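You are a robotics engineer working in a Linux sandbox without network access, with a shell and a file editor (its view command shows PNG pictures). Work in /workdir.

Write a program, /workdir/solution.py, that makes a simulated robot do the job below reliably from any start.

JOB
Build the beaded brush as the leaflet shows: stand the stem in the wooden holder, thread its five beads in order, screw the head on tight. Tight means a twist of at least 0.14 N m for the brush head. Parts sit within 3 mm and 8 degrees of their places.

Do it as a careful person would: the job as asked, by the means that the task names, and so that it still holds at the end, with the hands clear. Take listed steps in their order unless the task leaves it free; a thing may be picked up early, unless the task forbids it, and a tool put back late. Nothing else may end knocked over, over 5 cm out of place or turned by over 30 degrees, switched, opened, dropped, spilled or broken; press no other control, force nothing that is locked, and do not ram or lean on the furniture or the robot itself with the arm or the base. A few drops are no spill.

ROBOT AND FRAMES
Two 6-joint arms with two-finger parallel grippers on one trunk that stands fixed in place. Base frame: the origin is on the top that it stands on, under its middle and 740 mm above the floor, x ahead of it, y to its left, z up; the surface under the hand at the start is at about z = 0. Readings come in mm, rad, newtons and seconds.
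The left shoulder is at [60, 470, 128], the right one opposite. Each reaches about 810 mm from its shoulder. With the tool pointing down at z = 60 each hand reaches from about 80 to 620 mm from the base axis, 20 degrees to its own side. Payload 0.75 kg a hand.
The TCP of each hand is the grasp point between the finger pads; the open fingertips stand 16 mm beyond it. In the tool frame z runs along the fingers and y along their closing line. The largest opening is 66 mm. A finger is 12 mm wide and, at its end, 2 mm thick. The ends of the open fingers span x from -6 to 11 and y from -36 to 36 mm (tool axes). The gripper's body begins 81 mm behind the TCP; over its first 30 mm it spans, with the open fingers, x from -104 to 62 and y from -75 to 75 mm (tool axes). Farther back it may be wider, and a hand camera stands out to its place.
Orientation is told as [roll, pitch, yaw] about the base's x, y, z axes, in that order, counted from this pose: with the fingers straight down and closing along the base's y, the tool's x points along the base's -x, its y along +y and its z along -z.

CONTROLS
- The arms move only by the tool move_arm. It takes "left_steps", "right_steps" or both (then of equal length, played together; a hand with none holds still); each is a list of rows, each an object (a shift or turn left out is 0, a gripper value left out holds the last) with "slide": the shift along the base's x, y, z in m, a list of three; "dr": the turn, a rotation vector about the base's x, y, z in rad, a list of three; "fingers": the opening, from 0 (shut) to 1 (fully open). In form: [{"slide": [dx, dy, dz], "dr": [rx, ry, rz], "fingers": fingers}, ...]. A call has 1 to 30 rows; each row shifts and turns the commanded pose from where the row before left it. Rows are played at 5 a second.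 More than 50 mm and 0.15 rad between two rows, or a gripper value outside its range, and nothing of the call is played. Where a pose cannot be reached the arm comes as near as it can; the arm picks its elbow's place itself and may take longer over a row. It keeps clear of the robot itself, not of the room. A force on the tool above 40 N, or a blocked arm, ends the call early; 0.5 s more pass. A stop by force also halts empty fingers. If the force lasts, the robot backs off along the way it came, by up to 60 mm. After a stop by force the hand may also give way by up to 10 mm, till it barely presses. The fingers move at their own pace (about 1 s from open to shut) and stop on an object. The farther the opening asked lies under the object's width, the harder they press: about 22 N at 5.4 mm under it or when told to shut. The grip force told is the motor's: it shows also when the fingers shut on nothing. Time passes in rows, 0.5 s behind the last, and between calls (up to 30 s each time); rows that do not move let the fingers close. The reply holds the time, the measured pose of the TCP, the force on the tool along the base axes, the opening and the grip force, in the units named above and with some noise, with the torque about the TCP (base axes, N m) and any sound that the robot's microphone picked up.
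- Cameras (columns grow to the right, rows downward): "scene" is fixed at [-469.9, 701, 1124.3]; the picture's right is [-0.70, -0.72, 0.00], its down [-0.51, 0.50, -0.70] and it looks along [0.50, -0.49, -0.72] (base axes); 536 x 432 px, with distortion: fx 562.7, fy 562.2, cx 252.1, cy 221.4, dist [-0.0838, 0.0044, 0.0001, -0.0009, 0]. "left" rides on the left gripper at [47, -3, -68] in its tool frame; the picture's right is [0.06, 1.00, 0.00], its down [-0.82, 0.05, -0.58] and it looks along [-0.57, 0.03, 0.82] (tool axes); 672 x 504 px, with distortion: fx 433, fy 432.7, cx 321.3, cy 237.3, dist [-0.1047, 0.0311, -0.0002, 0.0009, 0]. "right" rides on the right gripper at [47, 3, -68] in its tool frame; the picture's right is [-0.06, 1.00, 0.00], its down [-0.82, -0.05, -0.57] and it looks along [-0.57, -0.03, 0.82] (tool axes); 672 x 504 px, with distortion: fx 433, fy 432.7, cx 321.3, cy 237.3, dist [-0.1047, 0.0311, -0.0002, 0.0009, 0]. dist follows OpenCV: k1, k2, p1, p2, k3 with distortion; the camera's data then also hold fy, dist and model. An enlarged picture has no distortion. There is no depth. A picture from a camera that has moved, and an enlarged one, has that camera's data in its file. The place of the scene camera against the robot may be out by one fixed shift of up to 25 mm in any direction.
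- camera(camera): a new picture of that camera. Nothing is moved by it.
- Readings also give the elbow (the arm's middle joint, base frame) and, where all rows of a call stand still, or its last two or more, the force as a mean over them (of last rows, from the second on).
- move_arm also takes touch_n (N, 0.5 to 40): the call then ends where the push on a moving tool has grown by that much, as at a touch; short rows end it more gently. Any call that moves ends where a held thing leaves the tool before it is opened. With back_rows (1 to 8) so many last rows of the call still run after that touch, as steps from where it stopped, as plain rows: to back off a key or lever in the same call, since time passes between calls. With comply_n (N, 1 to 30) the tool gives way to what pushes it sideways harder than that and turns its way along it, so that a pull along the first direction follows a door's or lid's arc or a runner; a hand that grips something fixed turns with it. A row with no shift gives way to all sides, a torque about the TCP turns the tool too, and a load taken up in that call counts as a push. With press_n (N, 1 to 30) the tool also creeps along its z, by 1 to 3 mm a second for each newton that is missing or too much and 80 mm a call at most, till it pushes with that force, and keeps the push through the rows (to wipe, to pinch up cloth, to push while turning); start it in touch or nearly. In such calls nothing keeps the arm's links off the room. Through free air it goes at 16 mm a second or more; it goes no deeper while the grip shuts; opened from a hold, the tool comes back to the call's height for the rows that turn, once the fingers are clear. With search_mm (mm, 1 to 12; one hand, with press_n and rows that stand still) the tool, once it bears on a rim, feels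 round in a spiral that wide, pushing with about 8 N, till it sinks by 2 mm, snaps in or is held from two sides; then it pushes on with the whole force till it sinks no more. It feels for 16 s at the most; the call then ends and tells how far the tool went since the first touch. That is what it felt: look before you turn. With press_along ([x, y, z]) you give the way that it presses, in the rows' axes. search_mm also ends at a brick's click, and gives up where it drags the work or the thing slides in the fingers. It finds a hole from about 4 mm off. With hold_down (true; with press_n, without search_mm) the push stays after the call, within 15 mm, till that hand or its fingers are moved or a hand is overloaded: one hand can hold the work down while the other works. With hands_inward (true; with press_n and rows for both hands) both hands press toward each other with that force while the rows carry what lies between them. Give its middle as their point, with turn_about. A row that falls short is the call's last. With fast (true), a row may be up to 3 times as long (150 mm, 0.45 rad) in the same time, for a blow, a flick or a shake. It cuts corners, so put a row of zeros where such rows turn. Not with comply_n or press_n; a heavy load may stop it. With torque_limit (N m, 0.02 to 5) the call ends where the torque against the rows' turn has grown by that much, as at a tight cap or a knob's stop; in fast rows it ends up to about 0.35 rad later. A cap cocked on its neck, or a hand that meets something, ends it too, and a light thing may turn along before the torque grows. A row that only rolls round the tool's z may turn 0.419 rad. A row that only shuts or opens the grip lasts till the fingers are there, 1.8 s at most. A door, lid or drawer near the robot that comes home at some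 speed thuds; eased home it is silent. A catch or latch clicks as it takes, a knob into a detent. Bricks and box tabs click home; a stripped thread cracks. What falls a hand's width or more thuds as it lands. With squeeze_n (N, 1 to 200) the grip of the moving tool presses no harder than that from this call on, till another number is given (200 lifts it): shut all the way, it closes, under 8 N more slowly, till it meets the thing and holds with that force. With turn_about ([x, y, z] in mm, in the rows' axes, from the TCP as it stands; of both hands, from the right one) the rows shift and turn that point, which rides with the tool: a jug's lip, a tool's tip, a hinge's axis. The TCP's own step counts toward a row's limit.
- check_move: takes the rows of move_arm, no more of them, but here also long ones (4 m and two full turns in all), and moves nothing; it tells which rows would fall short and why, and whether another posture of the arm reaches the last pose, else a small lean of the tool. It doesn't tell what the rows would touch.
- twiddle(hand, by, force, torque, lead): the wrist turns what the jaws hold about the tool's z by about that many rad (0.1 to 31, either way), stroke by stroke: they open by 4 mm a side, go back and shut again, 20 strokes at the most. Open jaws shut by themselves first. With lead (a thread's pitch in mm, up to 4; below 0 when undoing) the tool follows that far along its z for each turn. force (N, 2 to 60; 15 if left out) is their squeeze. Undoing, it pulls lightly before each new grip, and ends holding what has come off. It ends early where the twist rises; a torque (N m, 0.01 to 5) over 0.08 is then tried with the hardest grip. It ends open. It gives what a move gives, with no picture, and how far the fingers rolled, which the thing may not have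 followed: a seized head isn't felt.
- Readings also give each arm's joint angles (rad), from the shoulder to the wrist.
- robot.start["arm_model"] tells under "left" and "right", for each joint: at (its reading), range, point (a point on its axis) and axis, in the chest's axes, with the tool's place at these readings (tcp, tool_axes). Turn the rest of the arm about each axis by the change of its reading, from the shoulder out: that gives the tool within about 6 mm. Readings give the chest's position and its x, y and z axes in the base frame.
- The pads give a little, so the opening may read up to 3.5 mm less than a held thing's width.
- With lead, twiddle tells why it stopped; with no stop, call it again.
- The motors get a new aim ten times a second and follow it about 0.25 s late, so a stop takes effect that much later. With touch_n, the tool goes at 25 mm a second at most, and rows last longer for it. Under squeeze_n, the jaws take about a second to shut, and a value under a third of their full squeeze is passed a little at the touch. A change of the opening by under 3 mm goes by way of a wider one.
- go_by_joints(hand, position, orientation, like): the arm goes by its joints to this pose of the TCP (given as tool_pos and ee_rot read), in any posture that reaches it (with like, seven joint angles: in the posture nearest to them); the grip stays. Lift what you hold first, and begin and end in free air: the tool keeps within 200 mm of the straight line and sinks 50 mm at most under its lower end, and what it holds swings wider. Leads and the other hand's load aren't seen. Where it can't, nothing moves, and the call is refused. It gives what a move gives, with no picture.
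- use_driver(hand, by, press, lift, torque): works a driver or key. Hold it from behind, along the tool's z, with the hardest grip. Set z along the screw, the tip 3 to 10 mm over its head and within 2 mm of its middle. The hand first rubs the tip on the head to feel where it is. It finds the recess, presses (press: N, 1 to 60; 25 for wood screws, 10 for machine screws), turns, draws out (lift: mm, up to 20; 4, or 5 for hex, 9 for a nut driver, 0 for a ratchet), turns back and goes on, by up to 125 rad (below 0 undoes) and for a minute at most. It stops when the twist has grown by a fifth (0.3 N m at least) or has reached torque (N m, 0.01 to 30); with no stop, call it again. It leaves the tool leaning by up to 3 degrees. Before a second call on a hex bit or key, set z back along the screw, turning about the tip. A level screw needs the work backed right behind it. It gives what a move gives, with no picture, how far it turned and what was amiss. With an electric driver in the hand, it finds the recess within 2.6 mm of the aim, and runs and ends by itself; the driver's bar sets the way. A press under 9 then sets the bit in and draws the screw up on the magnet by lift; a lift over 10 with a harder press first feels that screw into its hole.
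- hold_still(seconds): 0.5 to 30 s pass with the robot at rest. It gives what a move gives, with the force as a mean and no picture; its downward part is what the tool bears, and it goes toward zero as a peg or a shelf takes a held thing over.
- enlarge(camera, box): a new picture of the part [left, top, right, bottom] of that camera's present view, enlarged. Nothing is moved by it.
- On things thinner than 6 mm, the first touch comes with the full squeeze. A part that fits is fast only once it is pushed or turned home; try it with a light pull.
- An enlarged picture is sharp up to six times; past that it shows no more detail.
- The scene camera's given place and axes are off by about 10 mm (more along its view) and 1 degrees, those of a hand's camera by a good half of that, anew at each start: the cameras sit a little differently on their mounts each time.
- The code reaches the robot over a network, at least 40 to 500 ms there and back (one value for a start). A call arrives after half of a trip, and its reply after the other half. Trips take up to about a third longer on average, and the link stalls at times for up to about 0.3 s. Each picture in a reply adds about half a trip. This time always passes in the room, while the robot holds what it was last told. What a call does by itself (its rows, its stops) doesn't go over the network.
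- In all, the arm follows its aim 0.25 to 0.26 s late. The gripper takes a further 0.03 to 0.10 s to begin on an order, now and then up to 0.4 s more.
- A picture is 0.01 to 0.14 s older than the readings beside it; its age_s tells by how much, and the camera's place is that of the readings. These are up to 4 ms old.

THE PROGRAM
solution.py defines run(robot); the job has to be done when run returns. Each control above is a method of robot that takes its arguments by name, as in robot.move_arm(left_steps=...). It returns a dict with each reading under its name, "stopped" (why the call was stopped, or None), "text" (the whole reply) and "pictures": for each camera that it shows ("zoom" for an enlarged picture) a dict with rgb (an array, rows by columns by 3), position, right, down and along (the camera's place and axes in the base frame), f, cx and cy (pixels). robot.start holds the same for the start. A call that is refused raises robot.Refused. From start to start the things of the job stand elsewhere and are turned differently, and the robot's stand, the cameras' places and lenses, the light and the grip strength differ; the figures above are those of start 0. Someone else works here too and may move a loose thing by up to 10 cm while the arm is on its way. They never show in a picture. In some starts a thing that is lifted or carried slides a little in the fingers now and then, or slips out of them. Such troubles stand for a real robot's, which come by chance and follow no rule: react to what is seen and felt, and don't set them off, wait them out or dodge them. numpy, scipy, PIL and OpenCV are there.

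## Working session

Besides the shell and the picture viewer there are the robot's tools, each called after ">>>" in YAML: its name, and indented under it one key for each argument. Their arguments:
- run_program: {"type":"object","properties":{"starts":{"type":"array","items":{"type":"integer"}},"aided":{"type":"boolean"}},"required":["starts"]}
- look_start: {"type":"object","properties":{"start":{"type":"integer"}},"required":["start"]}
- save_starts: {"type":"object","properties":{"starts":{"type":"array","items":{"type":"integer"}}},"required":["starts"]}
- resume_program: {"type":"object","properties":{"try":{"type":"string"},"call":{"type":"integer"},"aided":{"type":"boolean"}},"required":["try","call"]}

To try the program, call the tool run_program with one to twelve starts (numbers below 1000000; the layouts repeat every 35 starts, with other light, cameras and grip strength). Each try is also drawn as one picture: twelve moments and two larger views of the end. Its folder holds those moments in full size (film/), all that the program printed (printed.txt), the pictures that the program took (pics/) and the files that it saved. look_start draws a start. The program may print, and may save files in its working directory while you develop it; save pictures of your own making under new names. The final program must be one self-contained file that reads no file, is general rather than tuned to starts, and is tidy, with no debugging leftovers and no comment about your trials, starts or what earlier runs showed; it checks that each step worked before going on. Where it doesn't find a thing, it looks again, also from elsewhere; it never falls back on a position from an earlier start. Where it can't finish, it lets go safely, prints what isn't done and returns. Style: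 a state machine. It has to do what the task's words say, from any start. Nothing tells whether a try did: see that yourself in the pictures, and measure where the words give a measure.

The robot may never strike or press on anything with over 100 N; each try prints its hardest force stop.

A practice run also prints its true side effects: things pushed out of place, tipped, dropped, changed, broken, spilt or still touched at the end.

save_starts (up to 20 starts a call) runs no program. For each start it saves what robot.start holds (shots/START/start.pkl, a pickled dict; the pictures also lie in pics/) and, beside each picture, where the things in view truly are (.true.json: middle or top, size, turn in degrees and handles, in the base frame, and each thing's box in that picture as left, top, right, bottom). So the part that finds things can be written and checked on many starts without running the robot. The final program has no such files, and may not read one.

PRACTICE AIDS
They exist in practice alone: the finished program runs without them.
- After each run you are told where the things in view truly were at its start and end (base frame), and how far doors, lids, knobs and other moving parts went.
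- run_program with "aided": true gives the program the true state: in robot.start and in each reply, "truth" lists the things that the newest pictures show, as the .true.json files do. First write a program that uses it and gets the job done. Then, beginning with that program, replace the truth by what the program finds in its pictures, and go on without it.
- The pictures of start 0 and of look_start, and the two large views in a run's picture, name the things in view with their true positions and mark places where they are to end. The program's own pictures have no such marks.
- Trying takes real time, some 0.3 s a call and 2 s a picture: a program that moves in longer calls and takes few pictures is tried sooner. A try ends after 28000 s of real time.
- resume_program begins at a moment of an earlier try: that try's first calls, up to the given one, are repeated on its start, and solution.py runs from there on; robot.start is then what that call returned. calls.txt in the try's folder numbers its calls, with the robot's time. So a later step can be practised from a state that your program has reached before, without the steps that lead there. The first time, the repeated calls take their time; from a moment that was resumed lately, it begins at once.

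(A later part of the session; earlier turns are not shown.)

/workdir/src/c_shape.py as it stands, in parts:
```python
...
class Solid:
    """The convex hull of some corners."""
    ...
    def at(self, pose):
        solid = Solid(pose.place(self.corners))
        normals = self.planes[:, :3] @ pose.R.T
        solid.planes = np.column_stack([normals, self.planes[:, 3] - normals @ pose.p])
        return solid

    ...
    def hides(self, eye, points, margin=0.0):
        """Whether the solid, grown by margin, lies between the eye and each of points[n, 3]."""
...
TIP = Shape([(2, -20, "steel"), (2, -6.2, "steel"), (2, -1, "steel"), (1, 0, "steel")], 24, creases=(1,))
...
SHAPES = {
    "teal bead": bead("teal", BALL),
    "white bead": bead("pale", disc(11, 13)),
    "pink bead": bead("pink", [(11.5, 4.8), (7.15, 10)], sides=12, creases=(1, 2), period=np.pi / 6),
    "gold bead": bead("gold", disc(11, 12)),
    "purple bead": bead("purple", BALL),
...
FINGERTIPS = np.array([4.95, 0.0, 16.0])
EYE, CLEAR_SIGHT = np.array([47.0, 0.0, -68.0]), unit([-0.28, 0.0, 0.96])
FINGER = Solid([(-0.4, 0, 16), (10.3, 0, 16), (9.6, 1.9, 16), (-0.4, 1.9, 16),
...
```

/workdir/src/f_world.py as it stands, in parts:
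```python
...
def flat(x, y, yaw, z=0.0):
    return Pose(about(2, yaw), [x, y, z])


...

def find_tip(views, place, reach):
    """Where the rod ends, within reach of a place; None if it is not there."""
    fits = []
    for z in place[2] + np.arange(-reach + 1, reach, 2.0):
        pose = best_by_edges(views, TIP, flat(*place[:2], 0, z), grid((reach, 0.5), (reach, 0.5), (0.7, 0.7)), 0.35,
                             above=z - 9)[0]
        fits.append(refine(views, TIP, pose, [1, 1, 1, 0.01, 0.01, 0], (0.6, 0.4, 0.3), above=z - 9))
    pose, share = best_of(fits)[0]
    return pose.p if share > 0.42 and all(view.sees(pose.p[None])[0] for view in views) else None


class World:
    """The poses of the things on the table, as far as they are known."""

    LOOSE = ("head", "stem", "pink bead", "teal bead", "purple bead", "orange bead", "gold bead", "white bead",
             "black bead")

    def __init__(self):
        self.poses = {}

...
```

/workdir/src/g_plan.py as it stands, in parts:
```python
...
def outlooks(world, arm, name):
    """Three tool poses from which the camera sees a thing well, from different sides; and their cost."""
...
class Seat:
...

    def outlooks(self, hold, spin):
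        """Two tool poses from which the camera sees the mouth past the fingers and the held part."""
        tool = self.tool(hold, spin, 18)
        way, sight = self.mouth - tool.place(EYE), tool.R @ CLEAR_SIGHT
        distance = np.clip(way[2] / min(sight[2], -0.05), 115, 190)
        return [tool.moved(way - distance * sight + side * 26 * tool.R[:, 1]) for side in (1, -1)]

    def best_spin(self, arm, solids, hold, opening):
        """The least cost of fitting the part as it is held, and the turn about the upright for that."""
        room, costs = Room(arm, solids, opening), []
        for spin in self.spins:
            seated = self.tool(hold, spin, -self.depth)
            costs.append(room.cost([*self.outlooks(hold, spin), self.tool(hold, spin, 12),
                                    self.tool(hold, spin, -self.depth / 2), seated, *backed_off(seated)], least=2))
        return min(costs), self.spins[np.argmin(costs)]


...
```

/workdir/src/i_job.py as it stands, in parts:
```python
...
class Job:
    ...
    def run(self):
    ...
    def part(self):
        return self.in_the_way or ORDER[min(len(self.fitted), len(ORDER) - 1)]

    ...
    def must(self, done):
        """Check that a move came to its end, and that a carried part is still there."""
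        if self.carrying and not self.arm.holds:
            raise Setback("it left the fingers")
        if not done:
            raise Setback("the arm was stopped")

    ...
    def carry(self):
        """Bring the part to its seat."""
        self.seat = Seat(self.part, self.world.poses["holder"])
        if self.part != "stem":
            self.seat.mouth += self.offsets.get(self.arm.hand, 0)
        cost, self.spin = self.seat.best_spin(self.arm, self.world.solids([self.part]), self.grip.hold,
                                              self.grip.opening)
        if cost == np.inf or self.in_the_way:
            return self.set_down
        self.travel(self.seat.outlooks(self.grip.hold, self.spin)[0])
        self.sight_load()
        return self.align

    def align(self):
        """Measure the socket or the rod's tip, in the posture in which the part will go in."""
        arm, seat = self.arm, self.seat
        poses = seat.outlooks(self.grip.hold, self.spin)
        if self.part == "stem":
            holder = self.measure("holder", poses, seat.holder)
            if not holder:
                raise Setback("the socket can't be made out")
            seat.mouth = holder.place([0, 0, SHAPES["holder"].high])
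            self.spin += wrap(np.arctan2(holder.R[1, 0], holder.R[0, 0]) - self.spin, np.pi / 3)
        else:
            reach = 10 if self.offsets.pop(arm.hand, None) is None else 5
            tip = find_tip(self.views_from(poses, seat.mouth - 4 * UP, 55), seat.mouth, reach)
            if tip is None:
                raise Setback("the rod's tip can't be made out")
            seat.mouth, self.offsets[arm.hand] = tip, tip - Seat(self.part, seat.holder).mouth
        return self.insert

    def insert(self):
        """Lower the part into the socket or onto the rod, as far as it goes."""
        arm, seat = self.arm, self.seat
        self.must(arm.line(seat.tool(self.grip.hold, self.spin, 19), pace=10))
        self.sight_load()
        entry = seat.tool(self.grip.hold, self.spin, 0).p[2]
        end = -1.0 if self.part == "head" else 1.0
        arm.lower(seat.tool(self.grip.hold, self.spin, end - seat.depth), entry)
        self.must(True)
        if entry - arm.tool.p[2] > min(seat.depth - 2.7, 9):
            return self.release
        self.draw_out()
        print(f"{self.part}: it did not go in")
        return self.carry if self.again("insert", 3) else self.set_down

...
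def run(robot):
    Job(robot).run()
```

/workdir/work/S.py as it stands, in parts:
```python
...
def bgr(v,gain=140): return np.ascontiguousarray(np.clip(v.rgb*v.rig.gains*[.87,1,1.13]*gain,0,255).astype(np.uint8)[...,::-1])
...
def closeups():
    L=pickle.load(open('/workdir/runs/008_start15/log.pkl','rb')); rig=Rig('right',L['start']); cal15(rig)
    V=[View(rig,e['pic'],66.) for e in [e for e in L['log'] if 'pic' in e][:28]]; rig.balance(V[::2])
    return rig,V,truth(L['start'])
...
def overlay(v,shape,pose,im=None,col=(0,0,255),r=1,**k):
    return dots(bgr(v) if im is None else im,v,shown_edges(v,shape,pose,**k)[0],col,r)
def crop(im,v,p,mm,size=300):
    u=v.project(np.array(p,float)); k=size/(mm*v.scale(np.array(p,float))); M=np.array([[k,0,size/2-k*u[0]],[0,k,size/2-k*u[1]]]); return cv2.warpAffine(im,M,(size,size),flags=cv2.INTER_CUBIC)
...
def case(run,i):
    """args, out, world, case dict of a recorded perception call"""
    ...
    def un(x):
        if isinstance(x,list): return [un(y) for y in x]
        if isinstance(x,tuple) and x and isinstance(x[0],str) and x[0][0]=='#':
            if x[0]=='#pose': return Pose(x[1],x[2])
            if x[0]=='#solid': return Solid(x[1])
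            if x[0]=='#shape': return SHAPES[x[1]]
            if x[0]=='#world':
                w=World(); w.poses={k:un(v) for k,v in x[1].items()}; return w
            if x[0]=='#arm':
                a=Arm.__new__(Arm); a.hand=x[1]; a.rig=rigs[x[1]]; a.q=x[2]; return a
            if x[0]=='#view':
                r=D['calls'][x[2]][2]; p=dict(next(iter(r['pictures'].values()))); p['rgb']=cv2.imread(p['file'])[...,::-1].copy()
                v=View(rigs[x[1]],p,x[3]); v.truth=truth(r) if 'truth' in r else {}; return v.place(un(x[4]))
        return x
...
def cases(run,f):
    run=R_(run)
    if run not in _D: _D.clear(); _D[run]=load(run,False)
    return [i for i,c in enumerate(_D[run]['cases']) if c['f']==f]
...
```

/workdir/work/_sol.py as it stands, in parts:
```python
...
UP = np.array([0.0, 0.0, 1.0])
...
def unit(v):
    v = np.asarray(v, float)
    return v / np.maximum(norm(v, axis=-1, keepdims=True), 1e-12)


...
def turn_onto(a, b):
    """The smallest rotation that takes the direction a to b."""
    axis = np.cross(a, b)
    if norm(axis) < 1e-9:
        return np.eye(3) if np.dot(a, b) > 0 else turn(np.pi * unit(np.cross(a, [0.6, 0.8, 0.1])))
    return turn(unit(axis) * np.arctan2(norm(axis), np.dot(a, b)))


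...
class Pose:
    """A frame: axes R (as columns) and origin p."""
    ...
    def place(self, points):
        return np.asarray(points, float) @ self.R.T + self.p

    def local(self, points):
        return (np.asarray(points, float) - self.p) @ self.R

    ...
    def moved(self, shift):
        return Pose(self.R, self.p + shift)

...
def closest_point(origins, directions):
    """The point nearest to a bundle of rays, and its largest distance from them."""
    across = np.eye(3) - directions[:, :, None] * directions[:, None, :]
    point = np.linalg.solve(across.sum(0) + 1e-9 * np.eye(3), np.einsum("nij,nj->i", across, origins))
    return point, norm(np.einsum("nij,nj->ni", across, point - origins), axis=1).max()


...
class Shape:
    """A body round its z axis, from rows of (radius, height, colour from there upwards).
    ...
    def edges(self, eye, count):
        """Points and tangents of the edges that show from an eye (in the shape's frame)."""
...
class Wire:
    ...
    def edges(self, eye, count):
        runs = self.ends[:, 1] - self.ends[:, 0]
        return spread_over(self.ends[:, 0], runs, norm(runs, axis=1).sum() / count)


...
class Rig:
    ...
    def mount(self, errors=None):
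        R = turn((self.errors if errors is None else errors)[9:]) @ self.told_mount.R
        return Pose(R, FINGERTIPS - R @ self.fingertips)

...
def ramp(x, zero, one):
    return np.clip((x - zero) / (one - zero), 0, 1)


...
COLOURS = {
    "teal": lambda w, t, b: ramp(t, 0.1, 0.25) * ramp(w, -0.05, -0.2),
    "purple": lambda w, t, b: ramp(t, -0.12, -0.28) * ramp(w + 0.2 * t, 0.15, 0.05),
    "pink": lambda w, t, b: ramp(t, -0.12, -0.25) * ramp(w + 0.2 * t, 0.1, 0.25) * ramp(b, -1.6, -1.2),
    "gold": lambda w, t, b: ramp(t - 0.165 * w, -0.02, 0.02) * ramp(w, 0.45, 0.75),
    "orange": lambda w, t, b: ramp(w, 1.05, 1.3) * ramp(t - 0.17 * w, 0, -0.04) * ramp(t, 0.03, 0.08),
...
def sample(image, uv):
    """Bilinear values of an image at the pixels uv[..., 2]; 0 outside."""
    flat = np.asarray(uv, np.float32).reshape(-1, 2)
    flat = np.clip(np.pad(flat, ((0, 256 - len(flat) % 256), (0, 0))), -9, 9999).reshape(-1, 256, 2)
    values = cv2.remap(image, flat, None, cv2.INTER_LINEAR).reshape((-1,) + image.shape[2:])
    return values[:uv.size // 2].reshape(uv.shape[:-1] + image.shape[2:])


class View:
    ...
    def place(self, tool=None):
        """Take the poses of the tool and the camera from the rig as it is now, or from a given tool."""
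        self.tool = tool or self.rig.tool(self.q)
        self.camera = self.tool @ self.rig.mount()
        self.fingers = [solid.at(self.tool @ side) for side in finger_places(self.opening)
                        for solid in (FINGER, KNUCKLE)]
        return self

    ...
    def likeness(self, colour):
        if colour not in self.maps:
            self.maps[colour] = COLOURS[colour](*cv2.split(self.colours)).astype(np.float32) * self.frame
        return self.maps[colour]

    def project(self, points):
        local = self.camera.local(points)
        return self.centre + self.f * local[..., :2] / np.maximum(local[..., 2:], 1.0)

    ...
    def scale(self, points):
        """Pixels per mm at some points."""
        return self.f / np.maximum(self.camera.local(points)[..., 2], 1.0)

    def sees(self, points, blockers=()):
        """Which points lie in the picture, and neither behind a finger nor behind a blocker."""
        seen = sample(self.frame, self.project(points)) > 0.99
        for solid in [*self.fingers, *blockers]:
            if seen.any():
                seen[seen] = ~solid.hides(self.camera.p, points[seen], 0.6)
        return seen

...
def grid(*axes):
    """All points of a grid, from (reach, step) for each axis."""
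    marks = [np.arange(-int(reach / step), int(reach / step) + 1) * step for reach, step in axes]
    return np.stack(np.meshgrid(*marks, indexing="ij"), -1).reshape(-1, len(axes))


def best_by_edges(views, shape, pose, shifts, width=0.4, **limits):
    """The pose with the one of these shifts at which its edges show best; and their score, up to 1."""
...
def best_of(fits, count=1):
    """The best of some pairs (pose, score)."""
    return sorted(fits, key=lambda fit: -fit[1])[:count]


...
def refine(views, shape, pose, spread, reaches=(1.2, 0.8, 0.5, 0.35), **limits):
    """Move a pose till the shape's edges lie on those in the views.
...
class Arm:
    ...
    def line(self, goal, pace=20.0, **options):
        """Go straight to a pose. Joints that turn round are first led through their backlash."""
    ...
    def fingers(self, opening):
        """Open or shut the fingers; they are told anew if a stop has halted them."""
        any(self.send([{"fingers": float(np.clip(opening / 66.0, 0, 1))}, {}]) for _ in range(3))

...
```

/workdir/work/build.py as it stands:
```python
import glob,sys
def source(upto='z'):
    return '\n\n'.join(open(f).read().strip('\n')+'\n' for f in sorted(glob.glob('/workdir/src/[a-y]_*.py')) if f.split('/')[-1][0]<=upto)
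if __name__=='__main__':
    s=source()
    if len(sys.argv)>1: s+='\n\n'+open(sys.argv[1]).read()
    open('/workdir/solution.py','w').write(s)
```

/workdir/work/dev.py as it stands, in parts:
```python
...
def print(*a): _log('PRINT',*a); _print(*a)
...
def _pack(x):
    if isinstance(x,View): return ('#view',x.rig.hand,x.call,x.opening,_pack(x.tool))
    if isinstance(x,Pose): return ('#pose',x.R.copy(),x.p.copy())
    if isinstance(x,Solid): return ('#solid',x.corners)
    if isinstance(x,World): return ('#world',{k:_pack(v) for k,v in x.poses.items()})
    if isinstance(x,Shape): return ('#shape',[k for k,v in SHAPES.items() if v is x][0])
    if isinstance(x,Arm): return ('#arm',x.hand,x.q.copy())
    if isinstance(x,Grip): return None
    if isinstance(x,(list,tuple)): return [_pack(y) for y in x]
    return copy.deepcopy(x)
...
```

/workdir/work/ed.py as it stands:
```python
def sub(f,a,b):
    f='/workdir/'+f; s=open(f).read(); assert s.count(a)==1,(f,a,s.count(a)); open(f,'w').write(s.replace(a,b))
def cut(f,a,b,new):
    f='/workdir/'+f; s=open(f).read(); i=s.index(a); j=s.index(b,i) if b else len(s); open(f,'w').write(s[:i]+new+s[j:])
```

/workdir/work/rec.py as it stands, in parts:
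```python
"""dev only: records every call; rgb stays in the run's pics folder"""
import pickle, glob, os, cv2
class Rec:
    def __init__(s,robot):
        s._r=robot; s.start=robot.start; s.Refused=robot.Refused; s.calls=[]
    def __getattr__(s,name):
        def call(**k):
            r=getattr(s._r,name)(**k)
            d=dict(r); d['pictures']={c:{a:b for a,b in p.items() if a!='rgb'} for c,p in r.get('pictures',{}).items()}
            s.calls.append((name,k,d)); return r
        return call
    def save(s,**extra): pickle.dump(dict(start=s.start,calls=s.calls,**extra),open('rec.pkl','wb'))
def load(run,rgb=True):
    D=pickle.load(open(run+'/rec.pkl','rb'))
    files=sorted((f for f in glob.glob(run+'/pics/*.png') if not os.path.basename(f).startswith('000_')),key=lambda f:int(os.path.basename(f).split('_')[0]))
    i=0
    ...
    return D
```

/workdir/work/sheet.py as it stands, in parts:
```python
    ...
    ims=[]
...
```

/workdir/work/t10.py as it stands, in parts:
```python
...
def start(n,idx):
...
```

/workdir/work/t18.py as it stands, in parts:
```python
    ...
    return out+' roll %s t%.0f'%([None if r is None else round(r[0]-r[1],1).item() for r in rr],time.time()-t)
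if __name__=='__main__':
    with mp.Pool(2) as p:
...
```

View /workdir/work/s0.png

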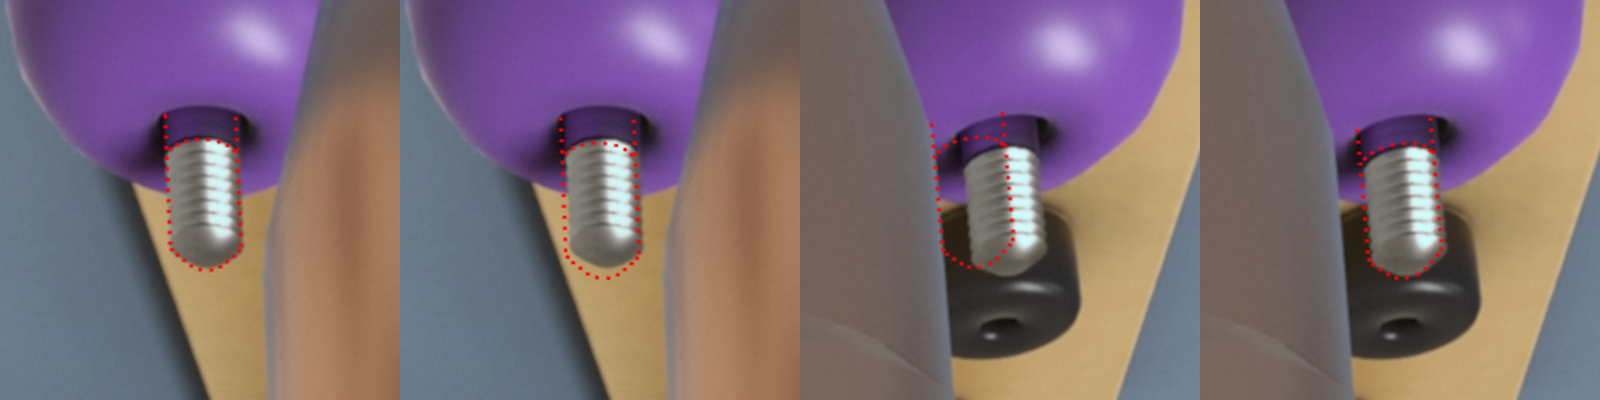

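```bash
cd /workdir/work && export OMP_NUM_THREADS=1 OPENBLAS_NUM_THREADS=1 && python3 - <<'EOF'
from ed import *
cut('src/f_world.py','def find_tip(','class World:','''def tip_rays(view, place, reach):
    """The likeliest directions in which one view shows the rod's tip near a place, with their scores."""
    across, fits = turn_onto(UP, unit(place - view.camera.p))[:, :2].T, []
    for tile in grid((reach + 2, 4), (reach + 2, 4)) @ across + place:
        pose, score = best_by_edges([view], TIP, flat(*tile[:2], 0, tile[2]), grid((2, 0.25), (2, 0.25)) @ across,
                                    0.35, above=tile[2] - 9)
        fits.append((pose, score))
    rays = []
    for pose, score in best_of(fits, 6):
        pose, share = refine([view], TIP, pose, [0.5, 0.5, 0.5, 0.01, 0.01, 0], (0.5, 0.35, 0.3), above=pose.p[2] - 9)
        if view.sees(pose.p[None])[0]:
            rays.append((unit(pose.p - view.camera.p), (share + score) / 2))
    return rays


def find_tip(views, place, reach):
    """Where the rod ends, within reach of a place; None if it is not there."""
    eyes, fits = np.array([view.camera.p for view in views]), [(None, 0.45)]
    for rays in product(*(tip_rays(view, place, reach) for view in views)):
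        directions, scores = map(np.array, zip(*rays))
        tip, miss = closest_point(eyes, directions)
        if norm(tip - place) < 1.3 * reach and miss < 1.0:
            fits.append((tip, (scores.min() + scores.mean()) / 2 - 0.05 * miss - 0.002 * norm(tip - place)))
    return best_of(fits)[0][0]


''')
cut('src/g_plan.py','    def outlooks(self, hold, spin):','    def best_spin(','''    def outlooks(self, arm, hold, spin):
        """Two tool poses from which the camera sees the mouth on either side of the held part."""
        tool, eye, load = self.tool(hold, spin, 18), arm.rig.mount().p, SHAPES[self.name].solid.at(hold)
        distance = np.clip((self.mouth - tool.place(eye))[2] / min((tool.R @ CLEAR_SIGHT)[2], -0.05), 115, 165)
        poses = []
        for side in (1, -1):
            spots = (eye + distance * CLEAR_SIGHT) * [1, 0, 1] + side * np.arange(26, 85, 4)[:, None] * [0, 1, 0]
            poses.append(Pose(tool.R, self.mouth - tool.R @ spots[load.hides(eye, spots, 4.0).argmin()]))
        return poses

''')
sub('src/g_plan.py','[*self.outlooks(hold, spin), self','[*self.outlooks(arm, hold, spin), self')
sub('src/i_job.py','self.seat.outlooks(self.grip.hold, self.spin)[0]','self.seat.outlooks(self.arm, self.grip.hold, self.spin)[0]')
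sub('src/i_job.py','poses = seat.outlooks(self.grip.hold, self.spin)','poses = seat.outlooks(arm, self.grip.hold, self.spin)')
sub('src/c_shape.py','EYE, CLEAR_SIGHT = np.array([47.0, 0.0, -68.0]), unit([-0.28, 0.0, 0.96])','CLEAR_SIGHT = unit([-0.28, 0.0, 0.96])      # from the camera past the fingertips')
sub('src/i_job.py','''        self.must(arm.line(seat.tool(self.grip.hold, self.spin, 19), pace=10))
''','''        start = seat.tool(self.grip.hold, self.spin, 19)
        if arm.tool.p[2] < start.p[2] - 5:
            self.must(arm.line(arm.tool.moved((start.p - arm.tool.p) * UP)))
        self.must(arm.line(start, pace=10))
''')
sub('work/dev.py',"x.call,x.opening,_pack(x.tool))","x.call,x.opening,_pack(x.tool),[s.corners for s in x.fingers[4:]])")
sub('work/S.py',"return v.place(un(x[4]))","v.place(un(x[4])); v.fingers+=[Solid(s) for s in (x[5] if len(x)>5 else [])]; return v")
EOF
cat > t35.py <<'EOF'
from S import *
import multiprocessing as mp
def one(run):
    res=[]
    for i in cases(run,'find_tip'):
        a,out,w,c=case(run,i); views,place=a[:2]; t=time.time()
        r10=find_tip(views,place,10); dt=time.time()-t
        sc=[[round(float(s),2) for d,s in tip_rays(v,place,10)[:3]] for v in views]
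        f=lambda r:'NONE' if r is None else str(r-place)
        bad=(r10 is None)!=(out is None) or r10 is not None and norm(r10-out)>0.8
        print(run[-11:],i,c['part'],'old',f(out),'new',f(r10),sc,'%.1fs'%dt,'<<<' if bad else '',flush=True)
        if bad:
            for v in views:
                im=bgr(v)
                if out is not None: overlay(v,TIP,flat(*out[:2],0,out[2]),im,above=out[2]-9,r=.6)
                if r10 is not None: overlay(v,TIP,flat(*r10[:2],0,r10[2]),im,(0,255,0),above=r10[2]-9,r=.6)
                im=crop(im,v,place-4*UP,36,220); cv2.putText(im,'%s %d'%(run[-11:],i),(2,12),0,.4,(255,255,255)); res.append(im)
    return res
if __name__=='__main__':
    with mp.Pool(2) as p: ims=sum(p.map(one,[r for a in sys.argv[1:] for r in sorted(glob.glob('/workdir/runs/'+a))],1),[])
    ims+=[ims[0]*0]*(-len(ims)%8)
    cv2.imwrite('s0.png',np.vstack([np.hstack(ims[i:i+8]) for i in range(0,len(ims),8)]))
EOF
python3 t35.py '021*' '023*' | sort -k1,1 -k2,2n
```

```text
/021_start0 15 teal bead old [-1.43  0.76 -3.16] new [-1.44  0.77 -3.26] [[0.54, 0.31, 0.31], [0.61, 0.61, 0.23]] 0.2s 
/021_start0 23 white bead old [-0.09  5.02 -1.21] new [-0.09  5.   -1.19] [[0.56, 0.41, 0.39], [0.59, 0.57, 0.49]] 0.2s 
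/021_start0 31 pink bead old [-0.18 -0.49  0.32] new [-0.17 -0.44  0.25] [[0.52, 0.39, 0.33], [0.58, 0.43, 0.29]] 0.2s 
/021_start1 15 teal bead old [-1.04 -0.85 -2.02] new [-1.04 -0.85 -2.02] [[0.52, 0.52, 0.33], [0.62, 0.61, 0.43]] 0.2s 
/021_start1 23 white bead old [ 0.56  0.42 -0.73] new [ 0.51  0.43 -0.37] [[0.53, 0.38, 0.29], [0.58, 0.48, 0.4]] 0.2s 
/021_start1 31 pink bead old [-2.03  2.81 -2.16] new [-2.08  2.84 -2.23] [[0.54, 0.53, 0.4], [0.53, 0.53, 0.43]] 0.2s 
/021_start1 39 gold bead old [-0.01  0.12  0.36] new [-0.01  0.2   0.23] [[0.51, 0.31, 0.36], [0.58, 0.49, 0.46]] 0.2s 
/021_start1 47 purple bead old [-0.26 -0.38 -0.41] new [-0.34 -0.33 -0.05] [[0.49, 0.45, 0.37], [0.45, 0.45, 0.45]] 0.2s 
/021_start1 55 head old [-0.31 -0.63  1.28] new [-0.31 -0.63  1.23] [[0.62, 0.43, 0.33], [0.62, 0.46, 0.38]] 0.2s 
/021_start2 16 teal bead old NONE new NONE [[0.33, 0.34, 0.37], [0.34, 0.4, 0.41]] 0.1s 
/021_start2 18 teal bead old NONE new NONE [[0.42, 0.35, 0.4], [0.46, 0.45, 0.37]] 0.1s 
/021_start2 20 teal bead old [-9.85 -6.77 -4.86] new NONE [[0.39, 0.39, 0.36], [0.49, 0.48, 0.33]] 0.1s <<<
/021_start2 29 teal bead old NONE new NONE [[0.42, 0.37, 0.33], [0.38, 0.36, 0.27]] 0.2s 
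/021_start2 31 teal bead old [ 1.05 -0.1  -4.58] new [ 1.07 -0.06 -4.68] [[0.55, 0.54, 0.51], [0.62, 0.43, 0.34]] 0.2s 
/021_start2 39 white bead old [ 1.51  0.93 -4.45] new [ 1.48  0.91 -4.51] [[0.5, 0.35, 0.27], [0.51, 0.48, 0.29]] 0.2s 
/021_start2 47 pink bead old [ 0.95 -1.25 -1.59] new NONE [[0.52, 0.41, 0.34], [0.42, 0.33, 0.28]] 0.2s <<<
/021_start2 55 gold bead old [-1.24  0.33  0.71] new [-1.24  0.31  0.69] [[0.53, 0.41, 0.39], [0.52, 0.38, 0.38]] 0.2s 
/021_start2 63 purple bead old [ 0.49 -0.53 -0.6 ] new NONE [[0.42, 0.41, 0.38], [0.4, 0.39, 0.37]] 0.2s <<<
/021_start2 71 head old [-0.03  0.24  0.46] new [-0.02  0.21  0.36] [[0.64, 0.4, 0.38], [0.65, 0.33, 0.29]] 0.2s 
/021_start4 15 teal bead old [-1.32  0.94 -3.18] new [-1.34  1.   -3.1 ] [[0.51, 0.38, 0.35], [0.53, 0.43, 0.4]] 0.1s 
/021_start4 23 white bead old [-0.47 -0.05 -2.6 ] new [-0.47 -0.02 -2.7 ] [[0.63, 0.63, 0.46], [0.53, 0.54, 0.3]] 0.2s 
/021_start4 31 pink bead old [-0.12 -0.22 -0.18] new [-0.12 -0.21 -0.18] [[0.62, 0.54, 0.48], [0.61, 0.47, 0.36]] 0.2s 
/021_start4 39 gold bead old [-0.24 -0.12 -0.29] new [-0.25 -0.08 -0.24] [[0.51, 0.42, 0.24], [0.52, 0.44, 0.39]] 0.2s 
/021_start4 47 purple bead old [ 0.15  0.24 -0.09] new [ 0.16  0.28 -0.13] [[0.62, 0.5, 0.43], [0.39, 0.39, 0.51]] 0.2s 
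/021_start4 55 head old [-0.1   0.32  0.09] new [-0.08  0.36  0.03] [[0.64, 0.38, 0.38], [0.62, 0.41, 0.39]] 0.2s 
/023_start0 20 teal bead old [-0.77  1.92 -1.78] new [-0.74  1.89 -2.01] [[0.61, 0.33, 0.33], [0.54, 0.53, 0.39]] 0.2s 
/023_start0 28 white bead old [-0.34  0.44  0.2 ] new [-0.28  0.45 -0.04] [[0.58, 0.42, 0.28], [0.59, 0.49, 0.49]] 0.2s 
/023_start0 36 pink bead old [-1.71 -0.16 -2.71] new [-1.74 -0.12 -2.71] [[0.55, 0.54, 0.39], [0.49, 0.51, 0.24]] 0.2s 
/023_start0 44 gold bead old [ 0.01  0.94 -0.7 ] new [-0.    0.92 -0.62] [[0.56, 0.37, 0.3], [0.54, 0.37, 0.38]] 0.2s 
/023_start0 52 purple bead old [ 1.24  0.34 -0.82] new [ 1.23  0.33 -0.74] [[0.46, 0.47, 0.6], [0.4, 0.44, 0.36]] 0.2s 
/023_start0 60 head old [-0.7  -0.33  0.79] new [-0.69 -0.28  0.68] [[0.62, 0.43, 0.39], [0.62, 0.36, 0.39]] 0.2s 
/023_start1 15 teal bead old [-0.8   0.04 -2.44] new [-0.89  0.08 -2.22] [[0.61, 0.6, 0.48], [0.57, 0.4, 0.44]] 0.2s 
/023_start1 23 white bead old [-0.1  -1.14  1.38] new [-0.15 -1.13  1.06] [[0.55, 0.39, 0.39], [0.52, 0.3, 0.31]] 0.2s 
/023_start1 31 pink bead old [-3.76  3.3  -0.98] new [-3.77  3.29 -0.99] [[0.56, 0.4, 0.32], [0.55, 0.31, 0.4]] 0.2s 
/023_start1 40 gold bead old [-0.24 -0.56 -0.71] new [-0.24 -0.56 -0.72] [[0.52, 0.36, 0.29], [0.57, 0.41, 0.24]] 0.2s 
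/023_start1 48 purple bead old [-0.06 -0.18 -0.28] new [-0.08 -0.12 -0.13] [[0.4, 0.48, 0.48], [0.48, 0.39, 0.42]] 0.2s 
/023_start1 56 head old [-0.06  0.7  -0.94] new [-0.07  0.75 -0.87] [[0.63, 0.37, 0.45], [0.63, 0.41, 0.37]] 0.2s 
021_start17 15 teal bead old [ 1.79 -0.76 -3.79] new [ 1.8  -0.75 -3.83] [[0.54, 0.36, 0.37], [0.5, 0.5, 0.41]] 0.2s 
021_start17 23 white bead old [-0.39 -0.97  1.  ] new [-0.38 -0.99  0.98] [[0.54, 0.39, 0.37], [0.56, 0.3, 0.39]] 0.1s 
021_start17 31 pink bead old [-2.63  1.17 -3.09] new NONE [[0.48, 0.43, 0.47], [0.41, 0.43, 0.35]] 0.2s <<<
021_start17 39 gold bead old [ 3.14 -0.57  2.48] new [ 3.15 -0.53  2.42] [[0.52, 0.38, 0.39], [0.55, 0.41, 0.33]] 0.2s 
021_start17 47 purple bead old [-0.16  1.43 -0.31] new [-0.17  1.42 -0.3 ] [[0.38, 0.41, 0.4], [0.6, 0.42, 0.46]] 0.2s 
021_start17 55 head old [ 0.26 -1.41  0.25] new [ 0.29 -1.35  0.14] [[0.62, 0.5, 0.39], [0.64, 0.52, 0.41]] 0.2s 
021_start23 15 teal bead old [-0.42 -1.11 -2.29] new [-0.46 -1.12 -2.33] [[0.53, 0.53, 0.4], [0.56, 0.55, 0.33]] 0.2s 
021_start23 23 white bead old [-0.34 -0.18  0.41] new [-0.34 -0.16  0.4 ] [[0.51, 0.33, 0.34], [0.62, 0.49, 0.39]] 0.2s 
021_start23 31 pink bead old NONE new NONE [[0.29], [0.32, 0.28]] 0.1s 
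021_start23 33 pink bead old NONE new NONE [[0.36, 0.3, 0.28], [0.28]] 0.1s 
021_start23 35 pink bead old NONE new NONE [[0.28, 0.26], [0.51, 0.45, 0.28]] 0.1s 
021_start23 37 pink bead old NONE new NONE [[0.3, 0.25, 0.28], [0.38, 0.3, 0.26]] 0.1s 
021_start23 43 pink bead old [-0.75 -1.23 -1.93] new [-0.75 -1.22 -1.94] [[0.54, 0.54, 0.49], [0.52, 0.52, 0.29]] 0.2s 
021_start23 53 gold bead old [-0.66  0.91 -2.18] new [-0.65  0.84 -2.23] [[0.5, 0.49, 0.3], [0.52, 0.5, 0.42]] 0.2s 
021_start23 61 purple bead old [-0.15  0.13 -0.18] new [-0.13  0.18 -0.27] [[0.38, 0.38, 0.4], [0.41, 0.38, 0.36]] 0.2s 
021_start23 69 head old NONE new NONE [[], []] 0.0s 
021_start23 71 head old NONE new NONE [[], []] 0.0s 
021_start23 73 head old NONE new NONE [[], []] 0.0s 
021_start23 75 head old NONE new NONE [[], []] 0.0s 
021_start23 81 head old NONE new NONE [[0.09, 0.07], []] 0.0s 
021_start23 87 head old NONE new NONE [[0.18, 0.17, 0.18], [0.18, 0.17, 0.17]] 0.1s 
021_start23 93 head old NONE new NONE [[0.24, 0.23, 0.19], [0.2, 0.17, 0.19]] 0.1s 
021_start23 99 head old NONE new NONE [[0.22, 0.2, 0.17], [0.19, 0.2, 0.17]] 0.1s 
023_start23 17 teal bead old [ 0.45  1.94 -1.95] new [ 0.44  1.94 -1.94] [[0.52, 0.52, 0.52], [0.55, 0.42, 0.33]] 0.2s 
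023_start23 25 white bead old [-0.52 -1.02 -1.84] new [-0.57 -1.01 -2.01] [[0.53, 0.53, 0.36], [0.58, 0.59, 0.36]] 0.2s 
023_start23 33 pink bead old [-0.01  0.12  0.62] new NONE [[0.47, 0.46, 0.41], [0.43, 0.51, 0.36]] 0.2s <<<
023_start23 41 gold bead old [ 0.45 -0.37  0.16] new [ 0.41 -0.5  -0.12] [[0.59, 0.49, 0.46], [0.51, 0.42, 0.36]] 0.2s 
023_start23 49 purple bead old [ 0.19  0.06 -0.76] new [ 0.17  0.06 -0.71] [[0.42, 0.39, 0.37], [0.44, 0.43, 0.47]] 0.2s 
023_start23 57 head old NONE new NONE [[0.37, 0.36, 0.37], [0.37, 0.35, 0.33]] 0.2s 
023_start23 59 head old NONE new NONE [[0.43, 0.38, 0.36], [0.42, 0.34, 0.34]] 0.2s 
023_start23 61 head old NONE new NONE [[0.48, 0.46, 0.37], [0.34, 0.37, 0.37]] 0.2s 
023_start23 63 head old NONE new NONE [[0.37, 0.37, 0.36], [0.37, 0.36, 0.36]] 0.2s 
023_start23 69 head old NONE new NONE [[0.49, 0.49, 0.29], [0.38, 0.37, 0.37]] 0.2s 
023_start23 75 head old NONE new NONE [[0.51, 0.51, 0.26], [0.34, 0.39, 0.39]] 0.2s 
023_start23 81 head old [ 0.47  5.98 -5.65] new [-0.38  0.43 -2.06] [[0.54, 0.54, 0.28], [0.56, 0.37, 0.43]] 0.2s <<<
023_start23 84 head old [-0.61 -5.42  3.45] new [-0.61 -5.41  3.23] [[0.52, 0.36, 0.37], [0.51, 0.41, 0.36]] 0.2s 
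023_start33 15 teal bead old [ 0.57  0.74 -2.82] new [ 0.57  0.72 -2.81] [[0.53, 0.53, 0.41], [0.55, 0.53, 0.38]] 0.2s 
023_start33 23 white bead old [-0.11 -0.65 -0.91] new [-0.08 -0.69 -1.1 ] [[0.54, 0.34, 0.37], [0.47, 0.43, 0.26]] 0.2s 
023_start33 31 pink bead old [ 0.06 -0.58 -0.2 ] new [ 0.06 -0.59 -0.24] [[0.54, 0.42, 0.31], [0.55, 0.41, 0.35]] 0.2s 
023_start33 39 gold bead old [-0.28  0.54  0.63] new [-0.27  0.53  0.62] [[0.55, 0.42, 0.33], [0.54, 0.4, 0.42]] 0.2s 
023_start33 47 purple bead old [-0.02  0.11 -0.23] new [-0.02  0.04 -0.09] [[0.37, 0.37, 0.43], [0.47, 0.43, 0.44]] 0.2s 
023_start33 69 head old NONE new NONE [[0.31, 0.31, 0.28], [0.3, 0.39, 0.39]] 0.2s 
023_start33 71 head old NONE new NONE [[0.36, 0.35, 0.27], [0.43, 0.43, 0.34]] 0.2s 
023_start33 73 head old NONE new NONE [[0.34, 0.26, 0.35], [0.39, 0.38, 0.38]] 0.2s 
023_start33 75 head old NONE new NONE [[0.26, 0.34, 0.31], [0.39, 0.38, 0.37]] 0.2s 
023_start33 81 head old NONE new NONE [[0.28, 0.28, 0.24], [0.57, 0.57, 0.42]] 0.2s 
023_start33 87 head old NONE new NONE [[0.25, 0.25, 0.22], [0.58, 0.58, 0.36]] 0.2s 
023_start33 93 head old NONE new NONE [[0.21, 0.23, 0.23], [0.59, 0.59, 0.44]] 0.2s 
```

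View /workdir/work/s0.png

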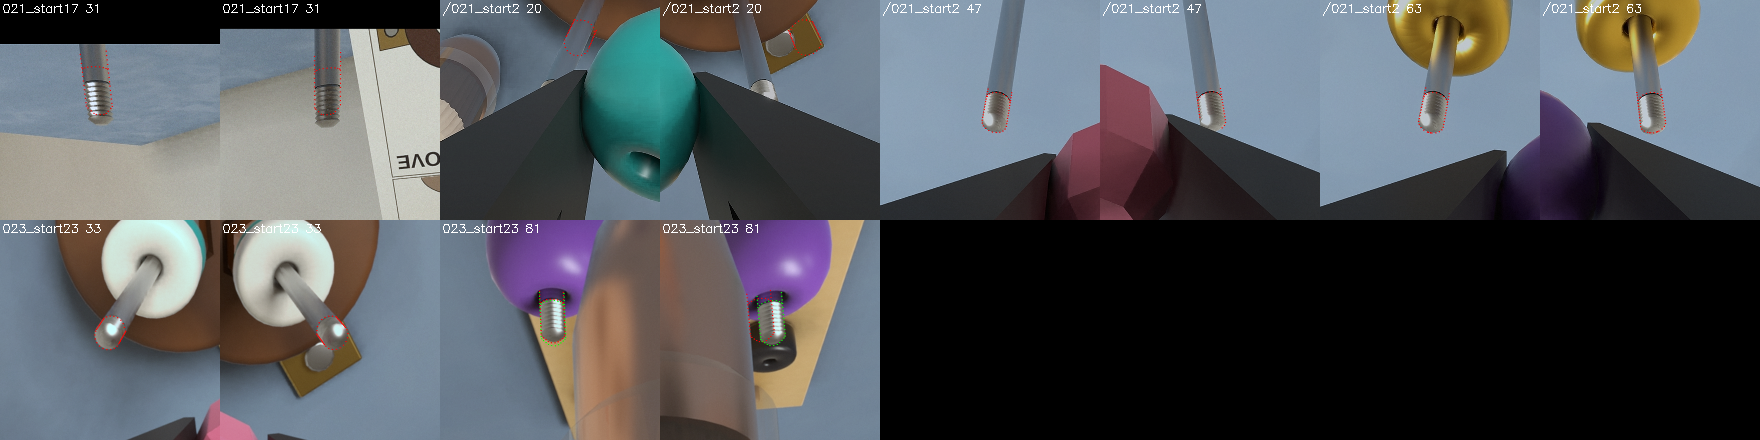

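```bash
cd /workdir/work && export OMP_NUM_THREADS=1 OPENBLAS_NUM_THREADS=1 && cat > t36.py <<'EOF'
from S import *
data=[]
for run in sorted(glob.glob('/workdir/runs/02[013]*')):
    for i in cases(run,'find_tip'):
        try: a,out,w,c=case(run,i)
        except Exception as e: print(run,i,e); continue
        views,place=a[:2]
        if out is not None and not isinstance(out,np.ndarray): out=out[0] if isinstance(out,list) else None
        if run.endswith('021_start2') and i==20: out=None
        if run.endswith('023_start23') and i==81: out=place+[-0.38,0.43,-2.06]
        if out is not None:
            for v in views:
                v.maps={}; v.rig=copy.copy(v.rig); v.rig.lens=None; v.truth=None
                data.append((run[-11:],i,v,place,out))
print(len(data)); pickle.dump(data,open('cache/tips.pkl','wb'))
cols=[];ims=[]
for run,i,v,place,out in data:
    side=unit(np.cross(UP,out-v.camera.p))
    P=np.array([out+a*side-z*UP for a in np.linspace(-1.5,1.5,7) for z in np.linspace(1,5.5,10)])
    cols.append(sample(v.colours,v.project(P)))
    im=crop(bgr(v),v,out-4*UP,14,100); ims.append(im)
cols=np.array(cols)
print(np.percentile(cols.reshape(-1,3),[1,5,25,50,75,95,99],axis=0)); print(np.percentile(np.median(cols,1),[0,2,50,98,100],axis=0))
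ims+=[ims[0]*0]*(-len(ims)%18)
cv2.imwrite('s0.png',np.vstack([np.hstack(ims[i:i+18]) for i in range(0,len(ims),18)]))
EOF
python3 t36.py
```

```text
124
[[ 0.12 -0.03 -0.75]
 [ 0.17 -0.01 -0.56]
 [ 0.26 -0.   -0.28]
 [ 0.33  0.01 -0.09]
 [ 0.36  0.02  0.2 ]
 [ 0.44  0.03  0.58]
 [ 0.49  0.06  0.71]]
[[ 0.28 -0.01 -0.54]
 [ 0.29 -0.   -0.37]
 [ 0.33  0.01 -0.08]
 [ 0.37  0.02  0.06]
 [ 0.38  0.02  0.12]]
```

View /workdir/work/s0.png

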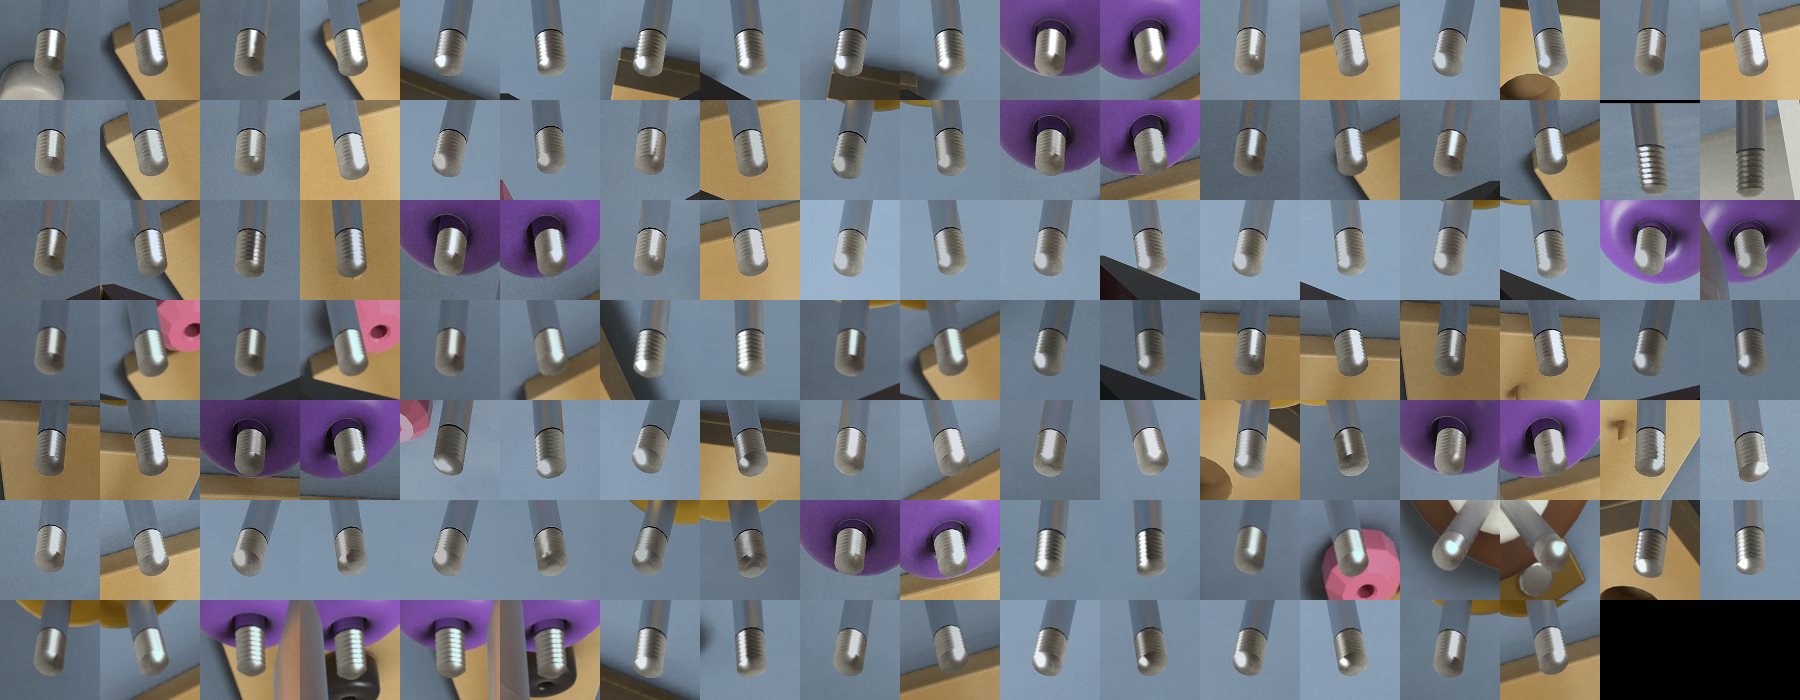

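```bash
cd /workdir/work && export OMP_NUM_THREADS=1 OPENBLAS_NUM_THREADS=1 && cat > t37.py <<'EOF'
from S import *
data=pickle.load(open('cache/tips.pkl','rb'))
COLOURS['steel']=lambda w,t,b: ramp(w,0.08,0.18)*ramp(w,0.58,0.46)*ramp(abs(t-0.01),0.09,0.05)*ramp(b,-1.1,-0.7)
TH=Shape([(2,-6.2,'steel'),(2,-1,'steel'),(1,0,'steel')],24)
def feats(v,place,shape,above,wd):
    across=turn_onto(UP,unit(place-v.camera.p))[:,:2].T; G=grid((12,.2),(12,.2)); sh=G@across
    pose=flat(*place[:2],0,place[2]); P,T=shape.edges(pose.local(v.camera.p),48); P=pose.place(P); k=P[:,2]>place[2]-above; P,T=P[k],T[k]
    uv,n=v.across(P,T); d=v.project(place+sh)-v.project(place); U=uv+d[:,None]; w=wd*v.scale(place); t=n[:,::-1]*[1,-1]
    W=np.array([2.,3.,1.],np.float32)
    gn=norm((sample(v.colours,U+w*n)-sample(v.colours,U-w*n))*W,axis=-1); gt=norm((sample(v.colours,U+w*t)-sample(v.colours,U-w*t))*W,axis=-1)
    side=unit(np.cross(UP,place-v.camera.p)); I=np.array([place+a*side-z*UP for a in np.linspace(-1.5,1.5,5) for z in np.linspace(.7,5.5,6)])
    inside=sample(v.likeness('steel'),v.project(I)+d[:,None]).mean(1)
    return G,gn,gt,inside
R={}
for run,i,v,place,out in data:
    for nm,shape,above in (('tip',TIP,9),('th',TH,9)):
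      for wd in (.2,.35):
        G,gn,gt,inside=feats(v,out,shape,above,wd); near=norm(G,axis=1)<.7; far=norm(G,axis=1)>1.2
        for k,s in dict(con=(gn/(gn+.25)).mean(1),ori=((gn-gt)/(gn+gt+.1)).mean(1),ori2=((gn-gt).clip(0)/(gn+gt+.15)).mean(1),ori3=((gn-gt).clip(0)/(gn+gt+.4)).mean(1)).items():
            for pw in (0,1):
                s2=s*inside**pw; R.setdefault((nm,wd,k,pw),[]).append((s2[near].max(),s2[far].max()))
for k,r in R.items():
    r=np.array(r); print(k,'true',np.percentile(r[:,0],[0,3,50]),'false',np.percentile(r[:,1],[50,97,100]),'ratio',np.percentile(r[:,0]/r[:,1],[0,3,10,50]),[data[j][:2] for j in np.argsort(r[:,0]/r[:,1])[:2]])
EOF
python3 t37.py
```

```text
('tip', 0.2, 'con', 0) true [0.42 0.63 0.68] false [0.57 0.74 0.77] ratio [0.87 0.91 0.97 1.28] [('021_start17', 31), ('023_start23', 49)]
('tip', 0.2, 'con', 1) true [0.42 0.58 0.67] false [0.48 0.67 0.69] ratio [0.87 1.08 1.22 1.4 ] [('023_start23', 33), ('023_start23', 33)]
('tip', 0.2, 'ori', 0) true [0.25 0.51 0.64] false [0.43 0.54 0.56] ratio [0.76 1.11 1.28 1.52] [('021_start17', 31), ('021_start17', 31)]
('tip', 0.2, 'ori', 1) true [0.24 0.46 0.62] false [0.39 0.52 0.55] ratio [0.74 1.09 1.38 1.59] [('021_start17', 31), ('021_start17', 31)]
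('tip', 0.2, 'ori2', 0) true [0.27 0.49 0.59] false [0.42 0.54 0.56] ratio [0.79 1.03 1.21 1.42] [('021_start17', 31), ('021_start17', 31)]
('tip', 0.2, 'ori2', 1) true [0.26 0.43 0.58] false [0.39 0.51 0.55] ratio [0.76 1.07 1.31 1.51] [('023_start23', 33), ('021_start17', 31)]
('tip', 0.2, 'ori3', 0) true [0.19 0.37 0.45] false [0.31 0.45 0.5 ] ratio [0.78 0.9  1.11 1.47] [('021_start17', 31), ('023_start23', 33)]
('tip', 0.2, 'ori3', 1) true [0.18 0.34 0.44] false [0.28 0.42 0.46] ratio [0.74 1.08 1.35 1.57] [('023_start23', 33), ('023_start23', 33)]
('tip', 0.35, 'con', 0) true [0.5  0.67 0.71] false [0.63 0.78 0.81] ratio [0.87 0.9  0.94 1.2 ] [('023_start23', 49), ('/021_start1', 47)]
('tip', 0.35, 'con', 1) true [0.48 0.61 0.7 ] false [0.55 0.72 0.75] ratio [0.84 1.02 1.18 1.28] [('023_start23', 33), ('021_start17', 31)]
('tip', 0.35, 'ori', 0) true [0.28 0.49 0.63] false [0.43 0.54 0.58] ratio [0.61 1.08 1.28 1.46] [('021_start17', 31), ('021_start17', 31)]
('tip', 0.35, 'ori', 1) true [0.26 0.45 0.62] false [0.39 0.51 0.56] ratio [0.56 1.13 1.36 1.58] [('021_start17', 31), ('021_start17', 31)]
('tip', 0.35, 'ori2', 0) true [0.34 0.49 0.6 ] false [0.43 0.54 0.58] ratio [0.8  1.01 1.22 1.36] [('021_start17', 31), ('021_start17', 31)]
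('tip', 0.35, 'ori2', 1) true [0.31 0.44 0.59] false [0.4  0.51 0.56] ratio [0.72 1.07 1.28 1.46] [('023_start23', 33), ('021_start17', 31)]
('tip', 0.35, 'ori3', 0) true [0.23 0.39 0.46] false [0.34 0.46 0.52] ratio [0.8  0.91 1.14 1.4 ] [('021_start17', 31), ('021_start17', 31)]
('tip', 0.35, 'ori3', 1) true [0.21 0.35 0.45] false [0.3  0.43 0.48] ratio [0.7  1.08 1.31 1.53] [('023_start23', 33), ('021_start17', 31)]
('th', 0.2, 'con', 0) true [0.41 0.65 0.72] false [0.56 0.73 0.75] ratio [0.79 0.95 1.01 1.3 ] [('021_start17', 31), ('021_start17', 31)]
('th', 0.2, 'con', 1) true [0.39 0.59 0.7 ] false [0.48 0.68 0.72] ratio [0.84 1.1  1.22 1.45] [('023_start23', 33), ('023_start23', 33)]
('th', 0.2, 'ori', 0) true [0.19 0.57 0.66] false [0.38 0.52 0.54] ratio [0.51 1.3  1.47 1.71] [('021_start17', 31), ('021_start17', 31)]
('th', 0.2, 'ori', 1) true [0.18 0.51 0.65] false [0.35 0.5  0.53] ratio [0.52 1.26 1.5  1.84] [('021_start17', 31), ('021_start17', 31)]
('th', 0.2, 'ori2', 0) true [0.23 0.53 0.62] false [0.39 0.52 0.53] ratio [0.6  1.22 1.37 1.58] [('021_start17', 31), ('021_start17', 31)]
('th', 0.2, 'ori2', 1) true [0.22 0.49 0.61] false [0.36 0.49 0.52] ratio [0.69 1.24 1.46 1.68] [('021_start17', 31), ('021_start17', 31)]
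('th', 0.2, 'ori3', 0) true [0.15 0.4  0.48] false [0.3  0.44 0.46] ratio [0.55 1.09 1.28 1.6 ] [('021_start17', 31), ('021_start17', 31)]
('th', 0.2, 'ori3', 1) true [0.14 0.37 0.47] false [0.26 0.41 0.44] ratio [0.66 1.22 1.49 1.77] [('021_start17', 31), ('021_start17', 31)]
('th', 0.35, 'con', 0) true [0.48 0.69 0.74] false [0.63 0.78 0.81] ratio [0.83 0.92 0.98 1.21] [('021_start17', 31), ('021_start17', 31)]
('th', 0.35, 'con', 1) true [0.46 0.62 0.73] false [0.55 0.74 0.75] ratio [0.79 1.05 1.18 1.32] [('021_start17', 31), ('023_start23', 33)]
('th', 0.35, 'ori', 0) true [0.22 0.54 0.65] false [0.39 0.49 0.56] ratio [0.43 1.27 1.48 1.68] [('021_start17', 31), ('021_start17', 31)]
('th', 0.35, 'ori', 1) true [0.21 0.48 0.64] false [0.35 0.47 0.52] ratio [0.41 1.26 1.55 1.78] [('021_start17', 31), ('021_start17', 31)]
('th', 0.35, 'ori2', 0) true [0.28 0.52 0.61] false [0.41 0.49 0.53] ratio [0.61 1.19 1.36 1.53] [('021_start17', 31), ('021_start17', 31)]
('th', 0.35, 'ori2', 1) true [0.27 0.47 0.61] false [0.37 0.47 0.5 ] ratio [0.58 1.23 1.45 1.62] [('021_start17', 31), ('021_start17', 31)]
('th', 0.35, 'ori3', 0) true [0.19 0.41 0.49] false [0.32 0.42 0.47] ratio [0.61 1.08 1.25 1.57] [('021_start17', 31), ('021_start17', 31)]
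('th', 0.35, 'ori3', 1) true [0.19 0.38 0.47] false [0.28 0.39 0.42] ratio [0.58 1.21 1.46 1.68] [('021_start17', 31), ('021_start17', 31)]
```

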